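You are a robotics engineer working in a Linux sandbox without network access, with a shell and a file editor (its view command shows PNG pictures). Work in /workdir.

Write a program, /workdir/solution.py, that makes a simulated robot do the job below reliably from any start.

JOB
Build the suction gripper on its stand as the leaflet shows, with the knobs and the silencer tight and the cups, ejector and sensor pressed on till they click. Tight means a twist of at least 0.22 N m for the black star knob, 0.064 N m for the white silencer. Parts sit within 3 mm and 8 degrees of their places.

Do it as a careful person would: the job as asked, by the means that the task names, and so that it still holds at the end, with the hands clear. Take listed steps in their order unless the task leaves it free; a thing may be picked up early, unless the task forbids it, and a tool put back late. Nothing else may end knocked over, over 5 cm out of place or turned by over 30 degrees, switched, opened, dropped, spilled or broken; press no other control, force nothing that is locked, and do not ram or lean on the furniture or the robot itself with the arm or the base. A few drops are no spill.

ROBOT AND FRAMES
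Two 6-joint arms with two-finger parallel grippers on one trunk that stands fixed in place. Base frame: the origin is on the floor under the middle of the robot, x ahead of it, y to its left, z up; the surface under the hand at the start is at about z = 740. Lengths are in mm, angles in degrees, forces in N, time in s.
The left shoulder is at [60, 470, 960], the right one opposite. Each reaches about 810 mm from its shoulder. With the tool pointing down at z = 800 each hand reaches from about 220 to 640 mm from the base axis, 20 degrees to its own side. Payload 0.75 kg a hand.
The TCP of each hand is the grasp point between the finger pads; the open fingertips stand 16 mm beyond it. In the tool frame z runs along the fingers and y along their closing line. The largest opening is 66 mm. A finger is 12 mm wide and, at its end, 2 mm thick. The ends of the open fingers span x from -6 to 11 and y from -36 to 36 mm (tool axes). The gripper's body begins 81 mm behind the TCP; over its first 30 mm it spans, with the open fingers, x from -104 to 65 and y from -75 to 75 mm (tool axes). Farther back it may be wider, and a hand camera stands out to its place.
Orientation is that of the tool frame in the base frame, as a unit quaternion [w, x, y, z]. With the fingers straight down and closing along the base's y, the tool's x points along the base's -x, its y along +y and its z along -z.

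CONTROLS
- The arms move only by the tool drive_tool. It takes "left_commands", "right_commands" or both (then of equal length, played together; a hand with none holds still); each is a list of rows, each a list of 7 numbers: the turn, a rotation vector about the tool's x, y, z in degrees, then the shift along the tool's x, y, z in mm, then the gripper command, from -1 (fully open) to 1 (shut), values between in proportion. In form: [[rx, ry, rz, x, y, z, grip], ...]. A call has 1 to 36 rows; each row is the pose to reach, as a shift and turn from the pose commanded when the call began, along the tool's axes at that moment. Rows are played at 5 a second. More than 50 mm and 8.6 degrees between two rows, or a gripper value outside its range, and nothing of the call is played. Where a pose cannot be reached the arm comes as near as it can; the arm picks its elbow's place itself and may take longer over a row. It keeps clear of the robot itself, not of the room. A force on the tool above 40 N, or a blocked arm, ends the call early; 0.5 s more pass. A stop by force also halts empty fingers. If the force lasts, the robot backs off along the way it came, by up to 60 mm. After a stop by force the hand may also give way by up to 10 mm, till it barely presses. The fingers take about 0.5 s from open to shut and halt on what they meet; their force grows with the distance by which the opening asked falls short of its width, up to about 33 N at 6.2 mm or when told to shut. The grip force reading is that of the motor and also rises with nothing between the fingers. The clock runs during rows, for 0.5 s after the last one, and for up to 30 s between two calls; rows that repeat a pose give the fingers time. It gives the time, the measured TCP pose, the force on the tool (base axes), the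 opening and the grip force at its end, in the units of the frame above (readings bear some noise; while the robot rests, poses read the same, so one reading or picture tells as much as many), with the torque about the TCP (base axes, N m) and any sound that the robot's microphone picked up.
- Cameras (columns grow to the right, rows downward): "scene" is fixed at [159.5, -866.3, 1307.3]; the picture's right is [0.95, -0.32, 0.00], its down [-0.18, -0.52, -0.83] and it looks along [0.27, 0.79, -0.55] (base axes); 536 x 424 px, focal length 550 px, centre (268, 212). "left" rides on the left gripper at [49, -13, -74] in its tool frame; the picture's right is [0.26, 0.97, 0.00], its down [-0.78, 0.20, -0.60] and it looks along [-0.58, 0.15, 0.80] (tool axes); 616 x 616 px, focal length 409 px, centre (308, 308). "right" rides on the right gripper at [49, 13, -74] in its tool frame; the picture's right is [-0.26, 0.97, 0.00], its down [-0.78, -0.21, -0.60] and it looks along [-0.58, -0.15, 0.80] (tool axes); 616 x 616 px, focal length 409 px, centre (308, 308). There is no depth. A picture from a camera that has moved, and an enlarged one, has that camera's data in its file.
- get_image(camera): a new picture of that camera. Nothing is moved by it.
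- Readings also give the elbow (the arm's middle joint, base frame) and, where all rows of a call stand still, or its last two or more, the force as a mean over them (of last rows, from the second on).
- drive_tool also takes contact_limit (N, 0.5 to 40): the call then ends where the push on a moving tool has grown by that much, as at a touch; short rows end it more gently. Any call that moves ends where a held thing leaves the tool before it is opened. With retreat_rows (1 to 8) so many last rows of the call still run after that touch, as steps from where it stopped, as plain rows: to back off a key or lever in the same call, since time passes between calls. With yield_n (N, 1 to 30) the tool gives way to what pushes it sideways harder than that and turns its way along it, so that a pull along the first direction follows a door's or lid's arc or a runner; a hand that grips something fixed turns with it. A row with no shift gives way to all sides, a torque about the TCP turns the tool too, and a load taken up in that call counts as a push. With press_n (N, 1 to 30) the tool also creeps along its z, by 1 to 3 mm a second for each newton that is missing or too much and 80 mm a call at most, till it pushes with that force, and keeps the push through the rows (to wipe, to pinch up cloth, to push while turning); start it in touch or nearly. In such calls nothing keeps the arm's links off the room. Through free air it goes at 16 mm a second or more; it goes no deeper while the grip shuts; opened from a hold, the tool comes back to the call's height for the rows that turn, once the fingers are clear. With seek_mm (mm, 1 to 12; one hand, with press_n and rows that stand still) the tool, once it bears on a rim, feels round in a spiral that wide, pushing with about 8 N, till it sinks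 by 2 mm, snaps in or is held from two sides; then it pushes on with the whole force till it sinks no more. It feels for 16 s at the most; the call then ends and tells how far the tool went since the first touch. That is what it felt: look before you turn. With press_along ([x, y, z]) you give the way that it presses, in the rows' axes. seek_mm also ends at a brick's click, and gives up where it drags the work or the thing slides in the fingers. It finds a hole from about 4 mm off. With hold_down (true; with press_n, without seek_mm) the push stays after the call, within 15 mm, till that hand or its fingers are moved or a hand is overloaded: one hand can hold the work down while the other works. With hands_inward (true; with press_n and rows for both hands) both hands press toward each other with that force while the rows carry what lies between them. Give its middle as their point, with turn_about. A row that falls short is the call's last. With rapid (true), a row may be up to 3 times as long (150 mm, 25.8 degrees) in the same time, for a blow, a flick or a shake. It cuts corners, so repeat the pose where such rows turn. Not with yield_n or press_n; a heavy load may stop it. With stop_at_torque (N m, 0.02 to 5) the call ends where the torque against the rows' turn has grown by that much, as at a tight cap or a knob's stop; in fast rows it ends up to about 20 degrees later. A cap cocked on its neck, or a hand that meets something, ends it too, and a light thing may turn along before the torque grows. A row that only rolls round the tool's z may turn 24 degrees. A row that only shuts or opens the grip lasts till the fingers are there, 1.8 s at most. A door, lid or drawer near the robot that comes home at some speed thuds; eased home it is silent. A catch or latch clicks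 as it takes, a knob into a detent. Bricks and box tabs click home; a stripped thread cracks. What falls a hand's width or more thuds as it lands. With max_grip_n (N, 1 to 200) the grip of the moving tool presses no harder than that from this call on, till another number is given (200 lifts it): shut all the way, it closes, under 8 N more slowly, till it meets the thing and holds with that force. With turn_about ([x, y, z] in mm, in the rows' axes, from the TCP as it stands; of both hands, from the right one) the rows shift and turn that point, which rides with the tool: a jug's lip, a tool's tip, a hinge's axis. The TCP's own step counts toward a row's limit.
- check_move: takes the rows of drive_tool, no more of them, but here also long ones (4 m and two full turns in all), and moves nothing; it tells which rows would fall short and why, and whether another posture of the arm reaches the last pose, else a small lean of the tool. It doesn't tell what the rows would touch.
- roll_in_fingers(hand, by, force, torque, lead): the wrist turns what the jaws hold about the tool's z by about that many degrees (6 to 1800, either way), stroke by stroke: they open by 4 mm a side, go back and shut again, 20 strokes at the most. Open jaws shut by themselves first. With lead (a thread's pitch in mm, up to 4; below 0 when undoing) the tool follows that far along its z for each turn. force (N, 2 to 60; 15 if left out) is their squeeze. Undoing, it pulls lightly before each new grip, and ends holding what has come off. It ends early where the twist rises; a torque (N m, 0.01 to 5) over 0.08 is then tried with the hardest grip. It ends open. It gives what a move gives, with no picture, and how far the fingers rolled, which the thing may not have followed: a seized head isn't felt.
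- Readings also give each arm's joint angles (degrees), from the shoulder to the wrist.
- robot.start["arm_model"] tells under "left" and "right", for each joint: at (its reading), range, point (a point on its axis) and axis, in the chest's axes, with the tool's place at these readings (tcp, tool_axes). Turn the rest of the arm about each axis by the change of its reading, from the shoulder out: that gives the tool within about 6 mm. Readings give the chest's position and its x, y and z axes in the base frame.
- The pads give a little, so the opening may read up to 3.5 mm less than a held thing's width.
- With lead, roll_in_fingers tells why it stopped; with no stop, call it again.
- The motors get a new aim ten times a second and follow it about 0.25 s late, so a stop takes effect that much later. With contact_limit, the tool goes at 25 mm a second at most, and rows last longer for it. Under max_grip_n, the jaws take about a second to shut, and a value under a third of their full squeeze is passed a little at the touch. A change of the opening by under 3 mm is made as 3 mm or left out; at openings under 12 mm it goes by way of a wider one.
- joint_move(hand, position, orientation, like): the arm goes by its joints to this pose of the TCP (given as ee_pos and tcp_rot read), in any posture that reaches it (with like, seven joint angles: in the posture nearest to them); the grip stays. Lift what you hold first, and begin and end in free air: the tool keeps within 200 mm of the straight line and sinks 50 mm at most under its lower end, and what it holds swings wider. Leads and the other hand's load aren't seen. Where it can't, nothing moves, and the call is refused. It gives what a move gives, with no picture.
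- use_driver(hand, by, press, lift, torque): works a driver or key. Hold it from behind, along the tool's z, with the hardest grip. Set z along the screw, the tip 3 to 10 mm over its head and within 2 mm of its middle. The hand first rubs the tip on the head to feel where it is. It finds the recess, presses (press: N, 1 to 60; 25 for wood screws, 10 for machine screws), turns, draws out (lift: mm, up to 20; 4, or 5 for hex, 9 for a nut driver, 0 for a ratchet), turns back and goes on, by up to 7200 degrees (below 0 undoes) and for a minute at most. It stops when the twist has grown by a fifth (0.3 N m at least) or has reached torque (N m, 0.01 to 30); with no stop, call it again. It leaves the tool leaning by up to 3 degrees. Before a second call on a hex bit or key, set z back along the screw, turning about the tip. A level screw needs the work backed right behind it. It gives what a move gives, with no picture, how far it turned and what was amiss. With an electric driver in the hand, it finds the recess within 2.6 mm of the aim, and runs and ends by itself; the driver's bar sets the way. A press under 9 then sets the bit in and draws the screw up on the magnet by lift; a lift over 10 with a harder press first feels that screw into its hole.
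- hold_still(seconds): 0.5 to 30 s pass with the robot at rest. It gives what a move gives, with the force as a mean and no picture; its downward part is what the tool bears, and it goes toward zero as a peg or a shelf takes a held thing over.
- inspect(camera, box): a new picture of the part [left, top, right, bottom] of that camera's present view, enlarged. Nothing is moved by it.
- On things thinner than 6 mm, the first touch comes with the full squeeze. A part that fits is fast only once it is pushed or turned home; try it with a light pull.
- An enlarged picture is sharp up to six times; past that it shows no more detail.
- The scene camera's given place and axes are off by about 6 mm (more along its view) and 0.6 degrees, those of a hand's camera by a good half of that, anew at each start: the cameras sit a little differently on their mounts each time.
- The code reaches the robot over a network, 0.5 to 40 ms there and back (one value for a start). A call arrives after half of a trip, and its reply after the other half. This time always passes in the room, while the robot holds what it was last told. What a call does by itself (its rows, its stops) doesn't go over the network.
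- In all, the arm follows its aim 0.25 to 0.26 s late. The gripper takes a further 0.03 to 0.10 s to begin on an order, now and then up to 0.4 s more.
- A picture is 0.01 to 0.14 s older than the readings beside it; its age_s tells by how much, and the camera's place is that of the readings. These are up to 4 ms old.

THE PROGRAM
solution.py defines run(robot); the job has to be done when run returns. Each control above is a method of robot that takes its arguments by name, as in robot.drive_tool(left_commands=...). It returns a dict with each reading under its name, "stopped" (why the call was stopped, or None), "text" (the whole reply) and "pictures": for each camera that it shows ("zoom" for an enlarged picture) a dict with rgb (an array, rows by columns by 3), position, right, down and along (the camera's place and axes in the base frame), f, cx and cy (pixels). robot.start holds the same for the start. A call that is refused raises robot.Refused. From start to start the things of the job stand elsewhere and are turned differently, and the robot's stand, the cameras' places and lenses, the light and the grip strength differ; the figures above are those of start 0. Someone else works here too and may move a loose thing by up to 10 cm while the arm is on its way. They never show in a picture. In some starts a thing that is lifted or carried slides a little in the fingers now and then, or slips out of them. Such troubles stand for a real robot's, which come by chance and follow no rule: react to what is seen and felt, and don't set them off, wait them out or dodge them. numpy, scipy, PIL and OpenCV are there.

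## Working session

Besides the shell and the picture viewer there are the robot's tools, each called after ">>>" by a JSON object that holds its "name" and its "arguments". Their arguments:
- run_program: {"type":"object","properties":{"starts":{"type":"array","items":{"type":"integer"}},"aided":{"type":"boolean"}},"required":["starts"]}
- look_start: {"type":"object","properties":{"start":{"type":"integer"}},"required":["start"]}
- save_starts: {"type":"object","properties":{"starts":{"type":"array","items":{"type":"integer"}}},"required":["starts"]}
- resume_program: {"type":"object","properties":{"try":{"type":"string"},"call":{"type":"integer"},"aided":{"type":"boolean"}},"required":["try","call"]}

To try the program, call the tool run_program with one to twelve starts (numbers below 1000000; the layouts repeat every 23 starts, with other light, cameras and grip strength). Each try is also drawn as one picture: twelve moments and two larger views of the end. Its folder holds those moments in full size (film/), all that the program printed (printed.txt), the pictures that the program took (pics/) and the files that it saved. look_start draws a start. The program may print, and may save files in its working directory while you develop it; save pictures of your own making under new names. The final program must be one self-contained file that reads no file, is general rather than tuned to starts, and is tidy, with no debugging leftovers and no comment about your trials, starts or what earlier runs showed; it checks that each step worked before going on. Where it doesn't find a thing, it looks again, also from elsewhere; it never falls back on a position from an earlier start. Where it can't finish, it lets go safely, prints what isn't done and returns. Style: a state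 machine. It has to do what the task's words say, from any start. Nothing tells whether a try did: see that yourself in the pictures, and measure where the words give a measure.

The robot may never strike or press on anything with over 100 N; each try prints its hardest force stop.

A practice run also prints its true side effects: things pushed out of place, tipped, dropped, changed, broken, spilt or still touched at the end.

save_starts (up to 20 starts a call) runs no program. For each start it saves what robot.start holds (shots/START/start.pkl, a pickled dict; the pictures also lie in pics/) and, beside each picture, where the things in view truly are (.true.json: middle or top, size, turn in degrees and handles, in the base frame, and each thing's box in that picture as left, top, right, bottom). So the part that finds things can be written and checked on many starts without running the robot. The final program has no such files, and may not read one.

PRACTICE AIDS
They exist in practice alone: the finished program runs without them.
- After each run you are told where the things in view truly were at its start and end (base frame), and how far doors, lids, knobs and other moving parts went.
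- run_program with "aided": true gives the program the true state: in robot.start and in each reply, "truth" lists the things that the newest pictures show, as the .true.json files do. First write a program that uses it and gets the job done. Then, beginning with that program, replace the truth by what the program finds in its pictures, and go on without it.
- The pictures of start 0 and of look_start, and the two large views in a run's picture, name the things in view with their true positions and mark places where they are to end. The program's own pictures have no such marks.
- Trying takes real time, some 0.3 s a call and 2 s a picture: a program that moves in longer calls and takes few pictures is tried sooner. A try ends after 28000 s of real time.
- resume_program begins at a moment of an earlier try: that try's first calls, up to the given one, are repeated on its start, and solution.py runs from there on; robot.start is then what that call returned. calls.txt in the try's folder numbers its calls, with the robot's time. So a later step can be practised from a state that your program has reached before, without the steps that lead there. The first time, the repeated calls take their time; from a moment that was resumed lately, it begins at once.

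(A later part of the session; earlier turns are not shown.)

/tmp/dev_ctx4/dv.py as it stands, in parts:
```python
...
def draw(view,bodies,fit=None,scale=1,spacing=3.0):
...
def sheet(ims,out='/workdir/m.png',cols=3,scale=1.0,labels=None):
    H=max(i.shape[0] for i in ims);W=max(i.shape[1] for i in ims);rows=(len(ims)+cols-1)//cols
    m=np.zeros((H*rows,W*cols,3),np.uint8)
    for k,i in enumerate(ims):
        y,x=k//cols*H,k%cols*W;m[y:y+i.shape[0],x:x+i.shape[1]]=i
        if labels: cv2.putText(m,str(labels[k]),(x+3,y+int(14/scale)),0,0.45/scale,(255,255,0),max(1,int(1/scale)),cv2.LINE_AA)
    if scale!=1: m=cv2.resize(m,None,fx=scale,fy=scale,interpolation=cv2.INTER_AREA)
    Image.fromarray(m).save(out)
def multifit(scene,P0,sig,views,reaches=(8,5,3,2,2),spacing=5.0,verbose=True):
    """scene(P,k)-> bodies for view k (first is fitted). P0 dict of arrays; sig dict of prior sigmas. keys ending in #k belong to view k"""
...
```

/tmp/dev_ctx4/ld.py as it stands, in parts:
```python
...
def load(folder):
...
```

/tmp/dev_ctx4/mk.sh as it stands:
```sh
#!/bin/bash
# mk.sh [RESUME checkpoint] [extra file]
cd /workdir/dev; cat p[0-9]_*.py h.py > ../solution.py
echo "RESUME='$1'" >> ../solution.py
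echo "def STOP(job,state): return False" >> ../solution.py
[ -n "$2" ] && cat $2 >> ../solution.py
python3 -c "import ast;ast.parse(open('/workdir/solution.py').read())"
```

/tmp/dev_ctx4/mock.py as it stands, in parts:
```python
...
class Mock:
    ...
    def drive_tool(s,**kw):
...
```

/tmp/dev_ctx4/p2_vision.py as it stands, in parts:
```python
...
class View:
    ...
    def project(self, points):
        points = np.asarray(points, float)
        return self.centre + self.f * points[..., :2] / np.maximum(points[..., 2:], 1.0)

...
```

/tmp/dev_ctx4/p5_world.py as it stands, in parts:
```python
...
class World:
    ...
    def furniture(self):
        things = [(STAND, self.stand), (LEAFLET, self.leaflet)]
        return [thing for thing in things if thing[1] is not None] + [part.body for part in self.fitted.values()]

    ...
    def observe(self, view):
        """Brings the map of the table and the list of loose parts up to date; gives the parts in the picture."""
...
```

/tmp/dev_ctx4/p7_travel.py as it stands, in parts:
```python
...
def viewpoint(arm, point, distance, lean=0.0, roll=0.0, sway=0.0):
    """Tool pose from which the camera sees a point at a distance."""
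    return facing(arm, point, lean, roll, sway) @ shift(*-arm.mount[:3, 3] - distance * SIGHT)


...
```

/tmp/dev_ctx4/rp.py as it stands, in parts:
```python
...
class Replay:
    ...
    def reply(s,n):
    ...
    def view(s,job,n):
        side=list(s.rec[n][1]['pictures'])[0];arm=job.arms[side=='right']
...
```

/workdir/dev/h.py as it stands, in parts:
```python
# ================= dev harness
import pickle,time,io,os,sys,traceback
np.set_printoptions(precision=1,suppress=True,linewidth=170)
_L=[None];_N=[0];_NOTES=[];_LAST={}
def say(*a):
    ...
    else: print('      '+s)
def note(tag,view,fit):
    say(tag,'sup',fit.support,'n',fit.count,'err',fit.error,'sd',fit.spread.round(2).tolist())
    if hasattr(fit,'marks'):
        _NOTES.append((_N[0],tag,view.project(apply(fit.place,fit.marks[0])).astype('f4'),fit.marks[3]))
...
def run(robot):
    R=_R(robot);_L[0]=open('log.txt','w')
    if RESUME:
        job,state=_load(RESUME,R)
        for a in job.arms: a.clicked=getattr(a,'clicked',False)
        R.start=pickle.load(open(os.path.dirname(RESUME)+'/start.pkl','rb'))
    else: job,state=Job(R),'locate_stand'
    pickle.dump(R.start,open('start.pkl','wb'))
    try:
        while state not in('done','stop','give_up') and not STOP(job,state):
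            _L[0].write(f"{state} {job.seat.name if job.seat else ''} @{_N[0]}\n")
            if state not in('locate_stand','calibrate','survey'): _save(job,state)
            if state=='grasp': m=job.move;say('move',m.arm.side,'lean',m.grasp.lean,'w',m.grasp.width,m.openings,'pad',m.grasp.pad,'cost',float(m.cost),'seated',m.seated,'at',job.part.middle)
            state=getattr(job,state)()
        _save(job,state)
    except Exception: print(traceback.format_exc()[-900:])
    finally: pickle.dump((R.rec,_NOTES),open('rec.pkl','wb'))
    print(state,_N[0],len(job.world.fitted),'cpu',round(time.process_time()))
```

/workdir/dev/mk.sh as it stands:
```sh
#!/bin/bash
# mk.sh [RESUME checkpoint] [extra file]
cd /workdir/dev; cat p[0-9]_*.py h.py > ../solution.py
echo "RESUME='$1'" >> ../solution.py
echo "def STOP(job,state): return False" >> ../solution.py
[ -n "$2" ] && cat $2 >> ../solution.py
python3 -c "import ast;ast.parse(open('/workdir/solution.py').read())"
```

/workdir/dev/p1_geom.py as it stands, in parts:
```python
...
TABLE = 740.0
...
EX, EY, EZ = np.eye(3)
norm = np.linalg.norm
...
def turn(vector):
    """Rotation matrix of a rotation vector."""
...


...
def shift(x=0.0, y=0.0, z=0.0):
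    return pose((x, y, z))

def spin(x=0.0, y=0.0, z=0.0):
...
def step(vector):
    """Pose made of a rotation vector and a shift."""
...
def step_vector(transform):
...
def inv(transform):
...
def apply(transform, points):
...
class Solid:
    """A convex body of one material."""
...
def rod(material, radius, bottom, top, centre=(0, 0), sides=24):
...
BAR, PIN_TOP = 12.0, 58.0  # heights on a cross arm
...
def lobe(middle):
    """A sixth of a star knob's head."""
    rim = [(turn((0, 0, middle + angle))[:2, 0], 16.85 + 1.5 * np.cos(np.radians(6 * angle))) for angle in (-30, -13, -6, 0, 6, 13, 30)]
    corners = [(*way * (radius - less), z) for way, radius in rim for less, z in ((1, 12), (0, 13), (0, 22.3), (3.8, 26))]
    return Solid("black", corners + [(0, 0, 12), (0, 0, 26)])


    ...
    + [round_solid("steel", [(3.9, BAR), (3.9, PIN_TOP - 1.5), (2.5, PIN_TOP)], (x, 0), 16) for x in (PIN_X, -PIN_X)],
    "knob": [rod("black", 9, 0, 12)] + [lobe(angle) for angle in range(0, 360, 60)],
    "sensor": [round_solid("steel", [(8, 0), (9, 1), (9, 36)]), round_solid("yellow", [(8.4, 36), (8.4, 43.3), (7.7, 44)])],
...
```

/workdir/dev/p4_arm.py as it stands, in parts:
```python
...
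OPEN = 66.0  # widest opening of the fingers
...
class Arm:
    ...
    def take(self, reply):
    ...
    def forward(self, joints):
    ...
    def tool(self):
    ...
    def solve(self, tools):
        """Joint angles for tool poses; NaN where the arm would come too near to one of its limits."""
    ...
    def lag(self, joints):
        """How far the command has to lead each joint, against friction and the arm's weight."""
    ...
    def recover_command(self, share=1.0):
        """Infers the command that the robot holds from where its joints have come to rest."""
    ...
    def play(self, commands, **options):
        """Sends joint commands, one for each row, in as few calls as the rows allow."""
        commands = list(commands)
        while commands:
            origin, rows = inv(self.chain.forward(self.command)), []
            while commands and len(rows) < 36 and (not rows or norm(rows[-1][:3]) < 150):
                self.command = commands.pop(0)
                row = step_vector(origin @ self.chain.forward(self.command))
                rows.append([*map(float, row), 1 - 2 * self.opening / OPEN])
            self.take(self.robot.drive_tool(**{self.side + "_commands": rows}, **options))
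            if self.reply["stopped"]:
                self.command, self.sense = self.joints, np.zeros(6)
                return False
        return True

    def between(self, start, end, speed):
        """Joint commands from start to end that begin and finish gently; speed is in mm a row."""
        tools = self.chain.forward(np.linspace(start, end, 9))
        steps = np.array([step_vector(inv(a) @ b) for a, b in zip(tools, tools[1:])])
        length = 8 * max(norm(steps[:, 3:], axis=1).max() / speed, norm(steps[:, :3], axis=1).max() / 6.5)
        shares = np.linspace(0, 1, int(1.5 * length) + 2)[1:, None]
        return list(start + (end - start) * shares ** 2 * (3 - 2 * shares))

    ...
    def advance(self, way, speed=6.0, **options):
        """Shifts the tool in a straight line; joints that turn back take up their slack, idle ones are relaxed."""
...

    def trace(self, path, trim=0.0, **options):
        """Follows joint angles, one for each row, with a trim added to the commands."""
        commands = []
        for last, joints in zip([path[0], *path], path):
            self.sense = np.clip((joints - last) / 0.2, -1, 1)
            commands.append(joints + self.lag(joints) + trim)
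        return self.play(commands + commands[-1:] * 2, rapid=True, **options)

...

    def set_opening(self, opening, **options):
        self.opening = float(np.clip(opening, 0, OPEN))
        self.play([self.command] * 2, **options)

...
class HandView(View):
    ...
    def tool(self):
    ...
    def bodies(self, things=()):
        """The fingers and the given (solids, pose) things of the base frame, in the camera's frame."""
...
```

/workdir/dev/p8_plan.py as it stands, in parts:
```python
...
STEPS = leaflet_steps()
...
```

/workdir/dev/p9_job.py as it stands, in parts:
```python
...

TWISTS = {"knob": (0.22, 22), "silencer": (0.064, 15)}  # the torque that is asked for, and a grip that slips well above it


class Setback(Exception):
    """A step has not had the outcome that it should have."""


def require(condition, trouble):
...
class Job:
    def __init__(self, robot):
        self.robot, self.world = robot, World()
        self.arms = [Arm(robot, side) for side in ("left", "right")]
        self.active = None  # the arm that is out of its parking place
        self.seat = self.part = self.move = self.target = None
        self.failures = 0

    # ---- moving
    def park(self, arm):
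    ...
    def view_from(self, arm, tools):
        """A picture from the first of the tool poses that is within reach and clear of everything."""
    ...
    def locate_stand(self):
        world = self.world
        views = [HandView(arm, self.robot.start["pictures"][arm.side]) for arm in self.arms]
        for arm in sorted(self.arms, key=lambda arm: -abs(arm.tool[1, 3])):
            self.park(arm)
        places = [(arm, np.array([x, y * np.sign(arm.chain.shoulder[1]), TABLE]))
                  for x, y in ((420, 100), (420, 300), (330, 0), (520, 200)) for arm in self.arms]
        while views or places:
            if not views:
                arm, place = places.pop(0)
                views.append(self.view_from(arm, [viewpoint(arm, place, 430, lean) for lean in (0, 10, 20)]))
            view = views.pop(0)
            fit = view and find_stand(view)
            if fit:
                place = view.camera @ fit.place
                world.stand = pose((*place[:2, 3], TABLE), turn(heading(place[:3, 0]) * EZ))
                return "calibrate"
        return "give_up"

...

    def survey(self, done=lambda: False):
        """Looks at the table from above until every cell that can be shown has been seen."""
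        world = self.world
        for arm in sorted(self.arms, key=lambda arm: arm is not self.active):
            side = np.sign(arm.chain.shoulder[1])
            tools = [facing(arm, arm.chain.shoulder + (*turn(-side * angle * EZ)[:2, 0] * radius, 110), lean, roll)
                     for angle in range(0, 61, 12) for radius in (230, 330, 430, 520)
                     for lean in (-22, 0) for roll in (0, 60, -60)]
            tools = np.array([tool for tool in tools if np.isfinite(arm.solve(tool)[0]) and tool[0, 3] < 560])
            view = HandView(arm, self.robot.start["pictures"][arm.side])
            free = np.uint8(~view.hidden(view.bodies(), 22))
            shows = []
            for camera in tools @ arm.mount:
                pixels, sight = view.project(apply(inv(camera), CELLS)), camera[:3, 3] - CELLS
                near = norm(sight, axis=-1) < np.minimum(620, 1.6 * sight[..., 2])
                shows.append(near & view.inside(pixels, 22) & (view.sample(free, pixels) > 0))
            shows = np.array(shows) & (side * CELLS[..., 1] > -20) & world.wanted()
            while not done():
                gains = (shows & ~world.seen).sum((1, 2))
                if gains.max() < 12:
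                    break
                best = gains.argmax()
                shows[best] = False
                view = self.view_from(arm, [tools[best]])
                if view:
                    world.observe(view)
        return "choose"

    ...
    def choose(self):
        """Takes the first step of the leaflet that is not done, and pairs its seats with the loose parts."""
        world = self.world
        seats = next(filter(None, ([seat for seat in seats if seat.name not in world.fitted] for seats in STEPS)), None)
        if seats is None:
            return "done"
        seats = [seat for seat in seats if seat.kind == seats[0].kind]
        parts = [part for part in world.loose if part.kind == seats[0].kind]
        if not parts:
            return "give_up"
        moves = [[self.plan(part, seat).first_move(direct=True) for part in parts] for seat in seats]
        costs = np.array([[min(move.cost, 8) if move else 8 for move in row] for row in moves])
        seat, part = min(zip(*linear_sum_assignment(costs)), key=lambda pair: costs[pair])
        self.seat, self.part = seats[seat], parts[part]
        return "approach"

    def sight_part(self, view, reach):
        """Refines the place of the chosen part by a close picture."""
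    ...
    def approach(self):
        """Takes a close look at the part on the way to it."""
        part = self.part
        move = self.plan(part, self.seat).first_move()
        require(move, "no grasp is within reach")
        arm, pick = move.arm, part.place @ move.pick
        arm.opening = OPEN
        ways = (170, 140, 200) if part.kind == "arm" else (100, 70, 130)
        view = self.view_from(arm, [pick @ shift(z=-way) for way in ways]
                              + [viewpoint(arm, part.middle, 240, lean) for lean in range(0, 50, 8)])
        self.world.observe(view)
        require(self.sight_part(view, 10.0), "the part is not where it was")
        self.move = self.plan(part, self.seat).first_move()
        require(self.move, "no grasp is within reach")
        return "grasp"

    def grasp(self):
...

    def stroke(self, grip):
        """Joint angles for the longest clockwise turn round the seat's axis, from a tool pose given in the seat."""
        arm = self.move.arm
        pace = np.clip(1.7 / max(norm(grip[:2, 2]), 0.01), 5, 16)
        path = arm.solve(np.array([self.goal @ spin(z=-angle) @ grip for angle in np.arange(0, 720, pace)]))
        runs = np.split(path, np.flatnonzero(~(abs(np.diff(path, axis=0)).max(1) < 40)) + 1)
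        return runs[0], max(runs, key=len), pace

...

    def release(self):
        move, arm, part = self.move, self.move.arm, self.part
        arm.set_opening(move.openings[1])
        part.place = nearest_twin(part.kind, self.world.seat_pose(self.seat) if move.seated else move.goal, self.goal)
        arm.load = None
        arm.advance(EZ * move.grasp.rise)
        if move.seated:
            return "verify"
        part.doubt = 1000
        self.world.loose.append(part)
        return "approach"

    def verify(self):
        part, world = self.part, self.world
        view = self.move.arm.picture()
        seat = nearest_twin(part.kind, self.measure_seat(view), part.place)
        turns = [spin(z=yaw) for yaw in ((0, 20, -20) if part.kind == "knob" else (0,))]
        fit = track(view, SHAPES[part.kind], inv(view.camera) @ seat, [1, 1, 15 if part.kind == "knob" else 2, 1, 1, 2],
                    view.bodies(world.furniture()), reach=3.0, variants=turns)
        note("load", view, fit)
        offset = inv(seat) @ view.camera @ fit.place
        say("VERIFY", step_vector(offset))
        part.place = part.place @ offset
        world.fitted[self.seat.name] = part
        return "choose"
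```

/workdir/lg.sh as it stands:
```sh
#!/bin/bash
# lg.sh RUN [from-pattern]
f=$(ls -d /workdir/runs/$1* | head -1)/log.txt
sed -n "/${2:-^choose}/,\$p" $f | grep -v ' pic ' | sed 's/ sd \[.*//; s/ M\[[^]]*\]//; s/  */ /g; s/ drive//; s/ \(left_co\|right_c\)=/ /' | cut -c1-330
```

View /workdir/m.png

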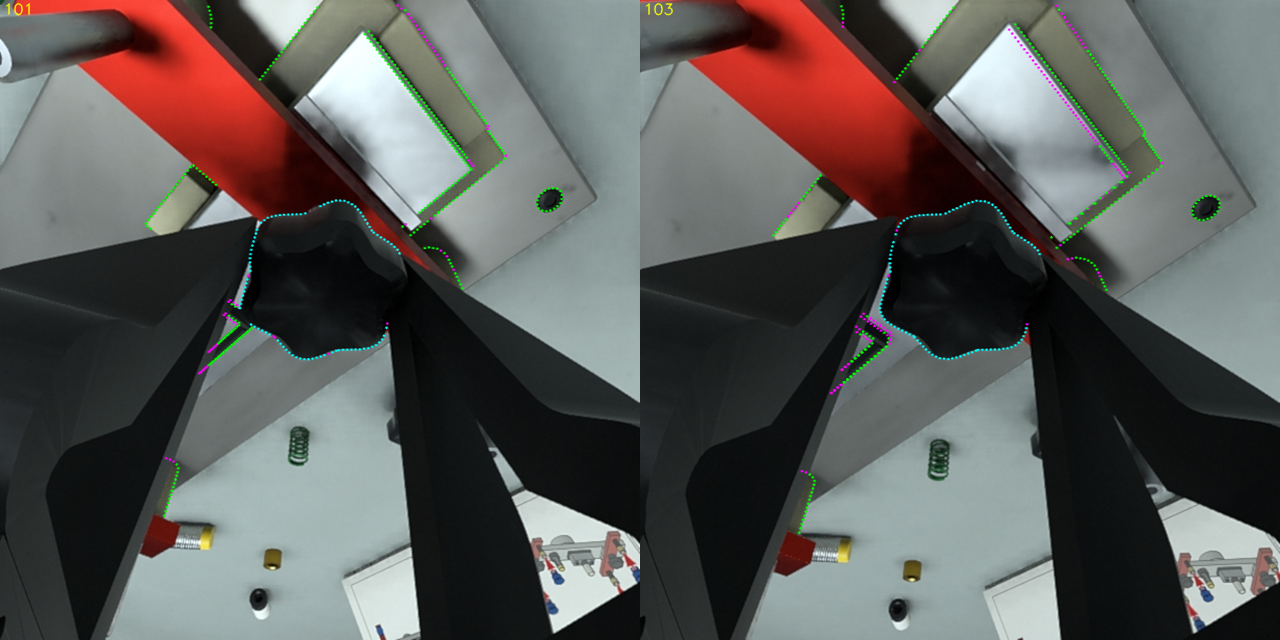

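```bash
cd /workdir/dev; cat > ed.py <<'E'
def sub(f,a,b):
    s=open(f).read();assert s.count(a)==1,(f,a,s.count(a));open(f,'w').write(s.replace(a,b))
def cut(f,a,b,new):
    """replace from the start of a up to the start of b"""
    s=open(f).read();assert s.count(a)==1,(f,a,s.count(a));i=s.index(a);j=s.index(b,i+1) if b else len(s);open(f,'w').write(s[:i]+new+s[j:])
E
python3 - <<'E'
from ed import *
cut('p4_arm.py','    def trace(self','    def set_opening','''    def trace(self, path, stride, **options):
        """Follows a path of joint angles, with a row for every so many of its points."""
        commands, path = [], path[np.int32(np.linspace(0, len(path) - 1, (len(path) - 2) // stride + 2))]
        for last, joints in zip([path[0], *path], path):
            self.sense = np.clip((joints - last) / 0.2, -1, 1)
            commands.append(joints + self.lag(joints))
        return self.play(commands[1:] + commands[-1:], rapid=True, **options)

    @property
    def twist(self):
        """The torque on the tool against a clockwise roll, in N m."""
        return -self.tool[:3, 2] @ self.reply[self.side + "_moment"]

''')
sub('p4_arm.py','norm(rows[-1][:3]) < 150','norm(rows[-1][:3]) < 158')
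cut('p9_job.py','    def stroke(self','    def release','''    def strokes(self, hold):
        """Joint paths, a degree apart, of the clockwise turns round the seat's axis that begin with a tool pose in the seat."""
        path = self.move.arm.solve(np.array([self.goal @ spin(z=-angle) @ hold for angle in range(720)]))
        return np.split(path, np.flatnonzero(~(abs(np.diff(path, axis=0)).max(1) < 8)) + 1)

    def regrip(self, path, stride, squeeze):
        """Lets go, centres the hand on a stroke's path and takes hold again at its beginning."""
        arm = self.move.arm
        arm.set_opening(self.move.grasp.width + 14)
        back = path[max(1, abs(path - arm.joints).sum(1).argmin())::-1]
        arm.sense = np.zeros(6)
        require(arm.play(arm.between(arm.command, back[0] + arm.lag(back[0]), 6.0)) and arm.trace(back, stride), "the hand is blocked")
        arm.sense = np.zeros(6)
        arm.recover_command(0.5)
        arm.command = path[0] + arm.lag(path[0])
        arm.set_opening(0, max_grip_n=squeeze)
        require(arm.width > self.move.grasp.width - 6, "the fingers have missed the part")

    def screw(self):
        """Runs the part down in long strokes, and near the thread's end in short bites, until two in a row meet the twist."""
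        move, arm = self.move, self.move.arm
        turns, rise, squeeze = THREADS[self.seat.kind]
        level = (inv(self.goal) @ arm.tool @ arm.load.place)[2, 3]
        path = self.strokes(shift(z=level - 3) @ inv(arm.load.place))[0]
        full = max(self.strokes(shift(z=1) @ move.put), key=len)
        stride = int(np.clip(100 / max(abs(move.grasp.lean), 1), 5, 20))
        to_go, readings, tight = int(360 * (turns - 0.8)), [], 0
        while tight < 2:
            require(to_go > -2500, "the thread does not come to an end")
            if tight or len(path) <= BITE:
                self.regrip(full, stride, squeeze)
                path = full
            if to_go > BITE:
                count = min(to_go, len(path) - 1)
                if not arm.trace(path[:count + 1], stride, stop_at_torque=rise):
                    count, to_go = len(path), len(path)
            else:
                count = BITE
                arm.trace(path[:count + 1], 6)
            path, to_go = path[count:], to_go - count
            readings.append(arm.twist)
            say("bite", to_go, arm.twist, (arm.tool - self.target)[:3, 3])
            tight = tight + 1 if arm.twist > min(np.median(readings), 0.2) + rise else 0
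            to_go = min(to_go, 0) if tight else to_go
        return "release"

''')
cut('p9_job.py','TWISTS =','\n\nclass Setback','''# Each thread's turns, the rise of torque in N m that shows it to be tight, and a squeeze that slips soon after.
THREADS = {"knob": (6.4, 0.27, 24), "silencer": (3.0, 0.1, 20)}
BITE = 24
''')
E
./mk.sh /workdir/runs/025_start0/ck_103_screw.pkl
```

```text
(no output)
```

>>> {"name": "resume_program", "arguments": {"try": "025_start0", "call": 103, "aided": true}}

```text
start 0: the program ran to its end; ended at 399 s after 76 calls; force stops 0; side effects: none; picture: runs/026_start0/film.png
truly, at the start (base frame, mm): green spring middle [282.0, 51.0, 751.0], turned 8.0 degrees; red cross arm middle [293.0, 291.0, 769.0], turned 178.0 degrees; red cross arm middle [439.0, -327.0, 769.0], turned 88.0 degrees; green spring middle [383.0, 207.0, 751.0], turned 109.0 degrees; green spring middle [352.0, -380.0, 751.0], turned -180.0 degrees; brass collar middle [672.0, 312.0, 746.0], turned -124.0 degrees; brass collar middle [404.0, 397.0, 746.0], turned -12.0 degrees; brass collar middle [458.0, -387.0, 746.0], turned -145.0 degrees; green spring middle [515.0, -47.0, 751.0], turned -8.0 degrees; brass collar middle [618.0, -192.0, 746.0], turned 17.0 degrees; blue suction cup middle [454.0, 236.0, 754.0], turned -178.0 degrees; blue suction cup middle [556.0, 267.0, 754.0], turned 123.0 degrees; black star knob middle [454.0, 178.0, 753.0], turned 115.0 degrees; blue suction cup middle [335.0, -439.0, 754.0], turned 33.0 degrees; blue suction cup middle [280.0, -285.0, 754.0], turned 65.0 degrees; grey vacuum ejector middle [536.0, 193.0, 751.0], turned -45.0 degrees
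truly, at the end (base frame, mm): green spring middle [282.0, 51.0, 751.0], turned 8.0 degrees; red cross arm middle [402.0, 90.0, 819.0], turned -91.0 degrees; red cross arm middle [398.0, -129.0, 819.0], turned 89.0 degrees; green spring middle [383.0, 207.0, 751.0], turned 109.0 degrees; green spring middle [352.0, -380.0, 751.0], turned -180.0 degrees; brass collar middle [672.0, 312.0, 746.0], turned -124.0 degrees; brass collar middle [404.0, 397.0, 746.0], turned -12.0 degrees; brass collar middle [458.0, -387.0, 746.0], turned -145.0 degrees; green spring middle [515.0, -47.0, 751.0], turned -8.0 degrees; brass collar middle [618.0, -192.0, 746.0], turned 17.0 degrees; blue suction cup middle [454.0, 236.0, 754.0], turned -178.0 degrees; black star knob middle [401.0, 91.0, 815.0], turned 124.0 degrees; blue suction cup middle [335.0, -439.0, 754.0], turned 33.0 degrees; blue suction cup middle [280.0, -285.0, 754.0], turned 65.0 degrees; grey vacuum ejector middle [536.0, 193.0, 751.0], turned -45.0 degrees; black star knob middle [544.0, 25.0, 753.0], turned 152.0 degrees
Traceback (most recent call last):
  File "solution.py", line 1757, in run
    state=getattr(job,state)()
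  File "solution.py", line 1530, in grasp
    require(self.sight_part(arm.picture(), 5.0), "the part is not where it was")
    ~~~~~~~^^^^^^^^^^^^^^^^^^^^^^^^^^^^^^^^^^^^^^^^^^^^^^^^^^^^^^^^^^^^^^^^^^^^^
  File "solution.py", line 1363, in require
    raise Setback(trouble)
<run_path>.Setback: the part is not where it was

grasp 179 3 cpu 3
```

```bash
cd /workdir; grep bite runs/026_start0/log.txt | tr -s ' ' | tr '\n' ';'; ./lg.sh 026 ^release | cut -c1-200; python3 dev/vn.py 026 s=420 $(grep pic runs/026_start0/log.txt | awk '{print $1}' | tail -3)
```

```text
 bite 1856 0.17 [ 0.1 -1.2 6.1]; bite 1513 0.18 [-0.8 -0.9 0.4]; bite 1170 0.10 [-0.6 -0.9 0.8]; bite 827 0.06 [-0.3 -1.1 0.6]; bite 484 0.14 [-0.6 -1.1 1.2]; bite 141 0.11 [-0.3 -0.8 1.6]; bite 0 0.12 [ 1. -1.9 2.2]; bite -24 0.13 [ 0.9 -2.3 2.1]; bite -48 0.17 [ 0.5 -2.6 2. ]; bite -72 0.14 [ 0. -2.8 1.9]; bite -96 0.12 [-0.5 -2.7 1.9]; bite -120 0.16 [-1.1 -2.2 1.9]; bite -144 0.21 [-1.4 -1.7 1.9]; bite -168 0.46 [-0.3 -1.4 1.7]; bite -192 0.55 [1.8 0.4 2.4];release left star knob @170
 171 374s l 2 p[400.0, 88.6, 829.2] F[0.31, -0.34, -1.45] w41.8 g0.0 
 172 376s l 7 p[400.0, 88.9, 857.7] F[-0.39, 0.45, -5.1] w41.8 g0.0 
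verify left star knob @172
 stand sup 0.82 n 186 err 0.44
 drift [-0.2 -0.1 0. 1.6 0. 0.2]
 base sup 1.00 n 46 err 0.54
 base [ 0. -0. 0. 0.4 0.1 -0. ]
 load sup 1.00 n 94 err 0.25
 VERIFY [-0.1 -0.1 33.6 0.2 0.3 -0.5]
choose left star knob @173
approach right star knob @173
 174 384s l 33 p[281.5, 469.2, 1074.6] F[5.56, -1.71, 3.41] w41.8 g0.1 
 175 392s r 36 p[512.4, -57.1, 881.4] F[-6.1, -4.4, 1.7] w66.0 g0.1 
 176 394s r 9 p[512.0, -45.3, 872.1] F[-7.44, -5.83, 1.64] w66.0 g0.0 
 part sup 0.71 n 47 err 0.64
 moved [-0. 0. 2. -2.5 -1.3 0.4]
grasp right star knob @177
 move right lean -38 w 34 [48, 48] pad [2.5 0. 6.5] cost 4.35 seated False at [543.6 27.2 753.7]
 178 399s r 15 p[541.5, 20.2, 792.2] F[2.13, 1.91, 3.28] w48.0 g0.1 
 part sup 0.54 n 63 err 0.42
```

View /workdir/m.png

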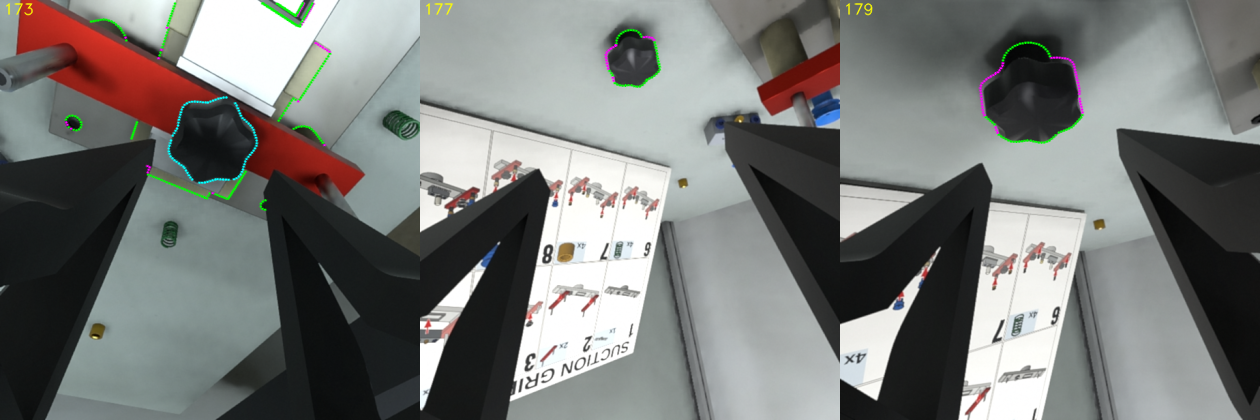

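```bash
cd /workdir; python3 dev/vn.py 026 s=420 179:180,30,400,250 179r:180,30,400,250 177:250,25,370,145
```

```text
(no output)
```

View /workdir/m.png

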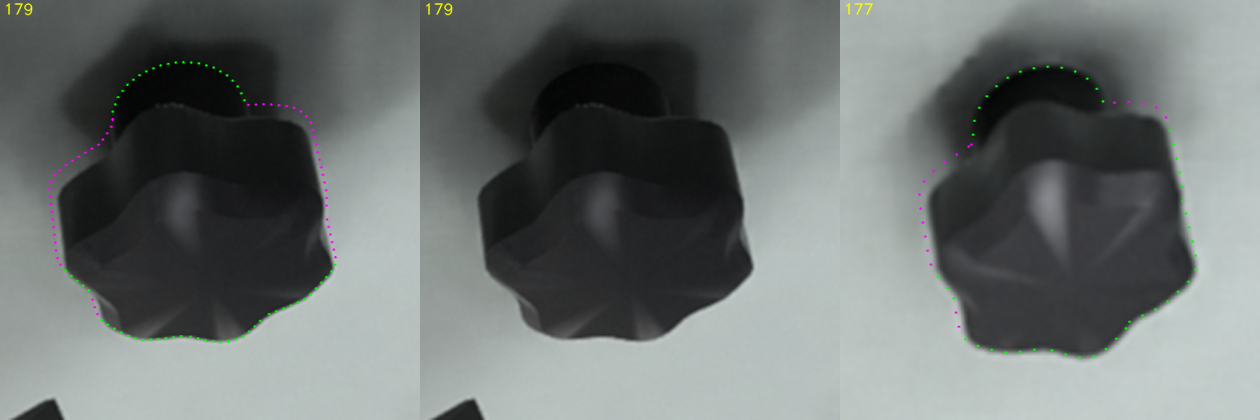

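```bash
cd /workdir/dev; sed -n '60,80p' dv.py; cat > t32.py <<'E'
from rp import *
V=[];PL=[]
for run,n in (('025',86),('025',88),('026',177),('026',179),('026',173)):
    R=Replay(run);job=R.job(n);v=R.view(job,n);V.append((v,job))
    if n==173: pl=R.job(174).world.fitted['left star knob'].place;pl=shift(1.6,0,0.2)@pl
    else: pl=R.job(n+1).part.place
    PL.append(pl)
def knob(p,q):
    r0,a,rb,zb,zb2,zt2,rt,zt=p;out=[rod("black",q[0],0,zb)]
    for middle in range(0,360,60):
        rim=[(turn((0,0,middle+an))[:2,0],r0+a*np.cos(np.radians(6*an))) for an in (-30,-13,-6,0,6,13,30)]
        out.append(Solid("black",[(*w*(r-l),z) for w,r in rim for l,z in ((rb+1,zb),(rb,zb2),(0,zt2),(rt,zt))]+[(0,0,zb),(0,0,zt)]))
    return out
def scene(P,k):
    v,job=V[k];return [(knob(P['p'],P['q']),inv(v.camera)@PL[k]@step(P[f'x#{k}']))]+v.bodies(job.world.furniture())
for p0 in ([16.85,1.5,1,13,14,22.3,3.8,26],[16,1.5,0,14,15,24,1.5,26]):
    P={'p':p0,'q':[9]};sig={'p':[1,.5,1,1.5,1.5,1.5,1.5,0.2],'q':0.3}
    for k in range(len(V)): P[f'x#{k}']=np.zeros(6);sig[f'x#{k}']=[.4,.4,8,3,3,1.0]
    out=multifit(scene,P,sig,[v for v,_ in V],reaches=(8,6,4,3,2,2),spacing=3)
    Q=out[0] if isinstance(out,tuple) else out
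    print(Q)
ims=[]
for k,(v,_) in enumerate(V):
    b=scene(Q,k);im=draw(v,b,scale=2);c=np.int32(v.project(apply(b[0][1],[0,0,15]))*2);im=np.pad(im,((200,200),(200,200),(0,0)));ims.append(im[c[1]+50:c[1]+350,c[0]+50:c[0]+350])
sheet(ims,cols=5)
E
python3 t32.py
```

```text
        J=np.vstack([J[k] for k in ks]);r=np.concatenate([r0[k] for k in ks]);cl=np.concatenate([M[k][3] for k in ks]);dx=np.zeros(len(x))
        for sc in np.geomspace(max(reach/2,.6),max(reach/6,.6),8):
            m=r-J@dx;w=cl/(1+(m/sc)**2)**2/(1+sc**2)
            H=(J.T*w)@J+np.diag(1/s**2);dx=np.linalg.solve(H,J.T@(w*r)-(x-x0)/s**2)
        x=x+dx;m=r-J@dx
        if verbose: print('reach',reach,'n',len(r),'good',np.mean((abs(m)<1.3)&(cl>.3)).round(2),'med',np.median(abs(m)).round(2))
    return un(x),un(np.sqrt(np.diag(np.linalg.inv(H))))
MOUNT={'left':pose((48.4,-13,-74),turn((-31.12,-24.0,72.5))),'right':pose((48.4,13,-73.8),turn((-25.63,-33.37,100.87)))}
reach 8 n 519 good 0.87 med 0.4
reach 6 n 529 good 0.86 med 0.34
reach 4 n 527 good 0.86 med 0.3
reach 3 n 529 good 0.89 med 0.25
reach 2 n 528 good 0.9 med 0.21
reach 2 n 528 good 0.9 med 0.22
{'p': array([16.49,  1.42,  0.08, 13.49, 14.21, 23.54,  2.86, 26.07]), 'q': array([9.26]), 'x#0': array([-0.  , -0.01,  0.27,  0.04,  0.5 ,  0.63]), 'x#1': array([-0.02, -0.  , -0.09,  0.76,  0.86,  1.76]), 'x#2': array([-0.06, -0.01, -0.1 ,  0.7 ,  1.29, -1.51]), 'x#3': array([-0.17, -0.07,  0.03,  0.55,  0.9 , -1.2 ]), 'x#4': array([ 0.01, -0.07,  0.15,  0.41, -0.95,  0.76])}
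reach 8 n 505 good 0.86 med 0.36
reach 6 n 524 good 0.85 med 0.29
reach 4 n 525 good 0.89 med 0.27
reach 3 n 528 good 0.9 med 0.23
reach 2 n 529 good 0.89 med 0.23
reach 2 n 529 good 0.9 med 0.21
{'p': array([16.41,  1.4 ,  0.01, 14.  , 14.75, 23.79,  2.5 , 26.04]), 'q': array([9.06]), 'x#0': array([-0.  , -0.01,  0.67, -0.41, -0.88,  0.14]), 'x#1': array([-0.03, -0.  , -0.1 ,  0.81,  1.04,  1.91]), 'x#2': array([-0.06, -0.03, -0.  ,  0.49,  1.01, -1.41]), 'x#3': array([-0.14, -0.09,  0.05,  0.42,  0.73, -1.22]), 'x#4': array([ 0.02, -0.04,  0.16,  0.36, -1.12,  0.91])}
```

View /workdir/m.png

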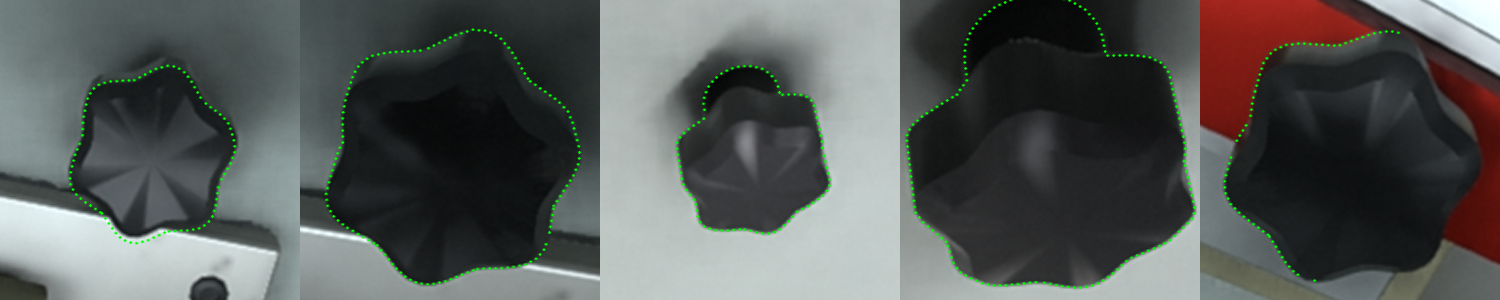

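```bash
cd /workdir/dev
python3 - <<'E'
from ed import *
sub('p1_geom.py','16.85 + 1.5 *','16.45 + 1.4 *')
sub('p1_geom.py','((1, 12), (0, 13), (0, 22.3), (3.8, 26))','((0.8, 14), (0, 14.7), (0, 23.7), (2.6, 26))')
sub('p1_geom.py','[(0, 0, 12), (0, 0, 26)]','[(0, 0, 14), (0, 0, 26)]')
sub('p1_geom.py','rod("black", 9, 0, 12)] + [lobe','rod("black", 9, 0, 14)] + [lobe')
cut('p4_arm.py','        commands = list(commands)\n','    def between','''        commands = list(commands)
        while commands:
            origin, rows = inv(self.chain.forward(self.command)), []
            while commands and len(rows) < 36 and (not rows or norm(rows[-1][:3]) < 158):
                last = commands.pop(0)
                rows.append([*map(float, step_vector(origin @ self.chain.forward(last))), 1 - 2 * self.opening / OPEN])
            self.take(self.robot.drive_tool(**{self.side + "_commands": rows}, **options))
            self.command = last
            if self.reply["stopped"]:
                self.command, self.sense = self.joints, np.zeros(6)
                return False
        return True

''')
sub('p9_job.py','''        self.seat = self.part = self.move = self.target = None
        self.failures = 0
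''','''        self.seat = self.part = self.move = None
        self.origin = self.goal = self.target = None  # the part's pose at its pick and at its goal, and the tool's pose there
        self.failed_state, self.failures, self.searches = None, 0, 0

    def step(self, state):
        """Runs one state and gives the next one."""
        try:
            return getattr(self, state)()
        except (Setback, self.robot.Refused) as trouble:
            print(f"{self.seat.name if self.seat else 'stand'}, {state}: {trouble}")
            self.failed_state = state
            return "recover"
''')
sub('p9_job.py','''            return "done"
        seats = [seat''','''            return "finish"
        seats = [seat''')
sub('p9_job.py','''        if not parts:
            return "give_up"
''','''        if not parts:
            self.seat = seats[0]
            return "search"
''')
sub('p9_job.py','''    def survey(self, done=lambda: False):
        """Looks at the table from above until every cell that can be shown has been seen."""
        world = self.world
''','''    def survey(self, done=lambda: False):
        """Looks at the table from above until every cell that can be shown has been seen; each search looks from elsewhere."""
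        world, other = self.world, self.searches
''')
sub('p9_job.py','''[:2, 0] * radius, 110), lean, roll)
                     for angle in range(0, 61, 12) for radius''','''[:2, 0] * radius, 110 - 25 * other), lean, roll)
                     for angle in range(-5 * other, 61, 12) for radius''')
sub('p9_job.py','''        require(self.sight_part(view, 10.0), "the part is not where it was")
''','''        if not self.sight_part(view, 10.0):
            self.world.loose = [each for each in self.world.loose if each is not part]
            raise Setback("the part is not where it was")
''')
sub('p9_job.py','''        self.world.observe(view)
        if not self.sight_part''','''        require(view, "there is no place to look from")
        self.world.observe(view)
        if not self.sight_part''')
sub('p9_job.py','''        world.fitted[self.seat.name] = part
        return "choose"
''','''        world.fitted[self.seat.name] = part
        self.failures = self.searches = 0
        return "choose"

    # ---- when something has gone wrong

    def recover(self):
        """Gets the hand clear after a setback and decides where to take the work up again."""
        arm, move = self.active, self.move
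        self.failures += 1
        if self.failures > PATIENCE + 3:
            return "report"
        at_seat = self.failed_state in ("insert", "press", "screw")
        if arm and arm.load and (self.failed_state == "screw" or arm.width < move.grasp.width - 6):
            if at_seat:
                return "release"
            self.part.place, arm.load = arm.tool @ arm.load.place, None
        if arm:
            if not arm.load:
                arm.set_opening(max(arm.opening, arm.width + 12))
            arm.advance(EZ * (self.seat.entry + 10 if at_seat else 30))
        if arm and arm.load:
            if self.failures % 3 == 0 or self.failures >= PATIENCE:
                move.goal, move.seated, move.openings = self.origin, False, move.openings[:1] * 2
            return "align"
        if self.failures >= PATIENCE or self.seat is None:
            return "finish"
        return "approach" if self.part in self.world.loose else "look_round"

    def look_round(self):
        """Looks from above at the table round the place where the part was last known to be."""
        place = np.r_[self.part.middle[:2], TABLE]
        arm = min(self.arms, key=lambda arm: norm(arm.chain.shoulder - place) - 100 * (arm is self.active))
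        arm.opening = OPEN
        for roll in (50, -50):
            view = self.view_from(arm, [viewpoint(arm, place, 300 + 3 * lean, lean, roll) for lean in range(0, 60, 6)])
            if view:
                self.world.observe(view)
        return "choose"

    def search(self):
        self.searches += 1
        if self.searches > 3:
            print(f"No part was found for the {self.seat.name}.")
            return "finish"
        self.world.seen[:] = False
        return self.survey(lambda: any(part.kind == self.seat.kind for part in self.world.loose))

    def finish(self):
        """Takes the hands clear."""
        for arm in self.arms:
            arm.opening = OPEN if arm.load is None else arm.opening
            self.park(arm)
        return "report"

    def report(self):
        undone = [seat.name for seats in STEPS for seat in seats if seat.name not in self.world.fitted]
        print("Not done: " + ", ".join(undone) + "." if undone else "The suction gripper is built.")
        return "done"


def run(robot):
    job, state = Job(robot), "locate_stand"
    while state != "done":
        state = job.step(state)
''')
s=open('p9_job.py').read().replace('return "give_up"','return "finish"').replace('BITE = 24\n','BITE = 24\nPATIENCE = 9  # setbacks in a row, after which the work is given up\n');open('p9_job.py','w').write(s)
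sub('h.py','state=getattr(job,state)()','state=job.step(state)')
sub('h.py',"        for a in job.arms: a.clicked=getattr(a,'clicked',False)\n","        for a in job.arms: a.clicked=getattr(a,'clicked',False)\n        for k,v in dict(searches=0,failed_state=None).items(): setattr(job,k,getattr(job,k,v))\n")
sub('h.py',"round(time.process_time()))","round(time.process_time()),'MB',resource.getrusage(0).ru_maxrss//1024)")
sub('h.py',"import pickle,","import resource,builtins,pickle,")
sub('h.py',"def note(tag","def print(*a):\n    builtins.print(*a)\n    if _L[0]: say('PRINT',*a)\ndef note(tag")
E
cat > x4.py <<'E'
del STEPS[1]
PATIENCE=4
E
./mk.sh /workdir/runs/022_start0/ck_84_choose.pkl x4.py
```

```text
(no output)
```

>>> {"name": "resume_program", "arguments": {"try": "022_start0", "call": 84, "aided": true}}

```text
start 0: the program ran to its end; ended at 482 s after 111 calls; force stops 4, the hardest at 40 N; side effects: sg sensor is still touched; picture: runs/027_start0/film.png
truly, at the start (base frame, mm): green spring middle [282.0, 51.0, 751.0], turned 8.0 degrees; red cross arm middle [293.0, 291.0, 769.0], turned 178.0 degrees; red cross arm middle [439.0, -327.0, 769.0], turned 88.0 degrees; green spring middle [383.0, 207.0, 751.0], turned 109.0 degrees; green spring middle [352.0, -380.0, 751.0], turned -180.0 degrees; brass collar middle [672.0, 312.0, 746.0], turned -124.0 degrees; brass collar middle [404.0, 397.0, 746.0], turned -12.0 degrees; brass collar middle [458.0, -387.0, 746.0], turned -145.0 degrees; green spring middle [515.0, -47.0, 751.0], turned -8.0 degrees; brass collar middle [618.0, -192.0, 746.0], turned 17.0 degrees; blue suction cup middle [454.0, 236.0, 754.0], turned -178.0 degrees; blue suction cup middle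 [556.0, 267.0, 754.0], turned 123.0 degrees; black star knob middle [454.0, 178.0, 753.0], turned 115.0 degrees; blue suction cup middle [335.0, -439.0, 754.0], turned 33.0 degrees; blue suction cup middle [280.0, -285.0, 754.0], turned 65.0 degrees; grey vacuum ejector middle [536.0, 193.0, 751.0], turned -45.0 degrees
truly, at the end (base frame, mm): green spring middle [282.0, 51.0, 751.0], turned 8.0 degrees; red cross arm middle [399.0, 31.0, 831.0], turned -86.0 degrees; red cross arm middle [413.0, -182.0, 884.0], turned 94.0 degrees; green spring middle [383.0, 207.0, 751.0], turned 109.0 degrees; green spring middle [352.0, -380.0, 751.0], turned -180.0 degrees; brass collar middle [404.0, 397.0, 746.0], turned -12.0 degrees; brass collar middle [458.0, -387.0, 746.0], turned -145.0 degrees; green spring middle [515.0, -47.0, 751.0], turned -8.0 degrees; brass collar middle [618.0, -192.0, 746.0], turned 17.0 degrees; blue suction cup middle [454.0, 236.0, 754.0], turned -178.0 degrees; blue suction cup middle [556.0, 267.0, 754.0], turned 123.0 degrees; black star knob middle [454.0, 178.0, 753.0], turned 115.0 degrees; blue suction cup middle [335.0, -439.0, 754.0], turned 33.0 degrees; blue suction cup middle [280.0, -285.0, 754.0], turned 65.0 degrees; grey vacuum ejector middle [536.0, 193.0, 751.0], turned -45.0 degrees; black star knob middle [544.0, 25.0, 753.0], turned 152.0 degrees
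sensor, approach: the part is not where it was
sensor, approach: the part is not where it was
sensor, approach: the part is not where it was
sensor, press: the part does not show in the fingers
sensor, align: the way is blocked
sensor, align: the way is blocked
sensor, align: the way is blocked
sensor, align: the way is blocked
Not done: sensor, ejector, silencer, left far spring, left near spring, right far spring, right near spring, left far collar, left near collar, right far collar, right near collar, left far cup, left near cup, right far cup, right near cup.
done 195 2 cpu 22 MB 350
```

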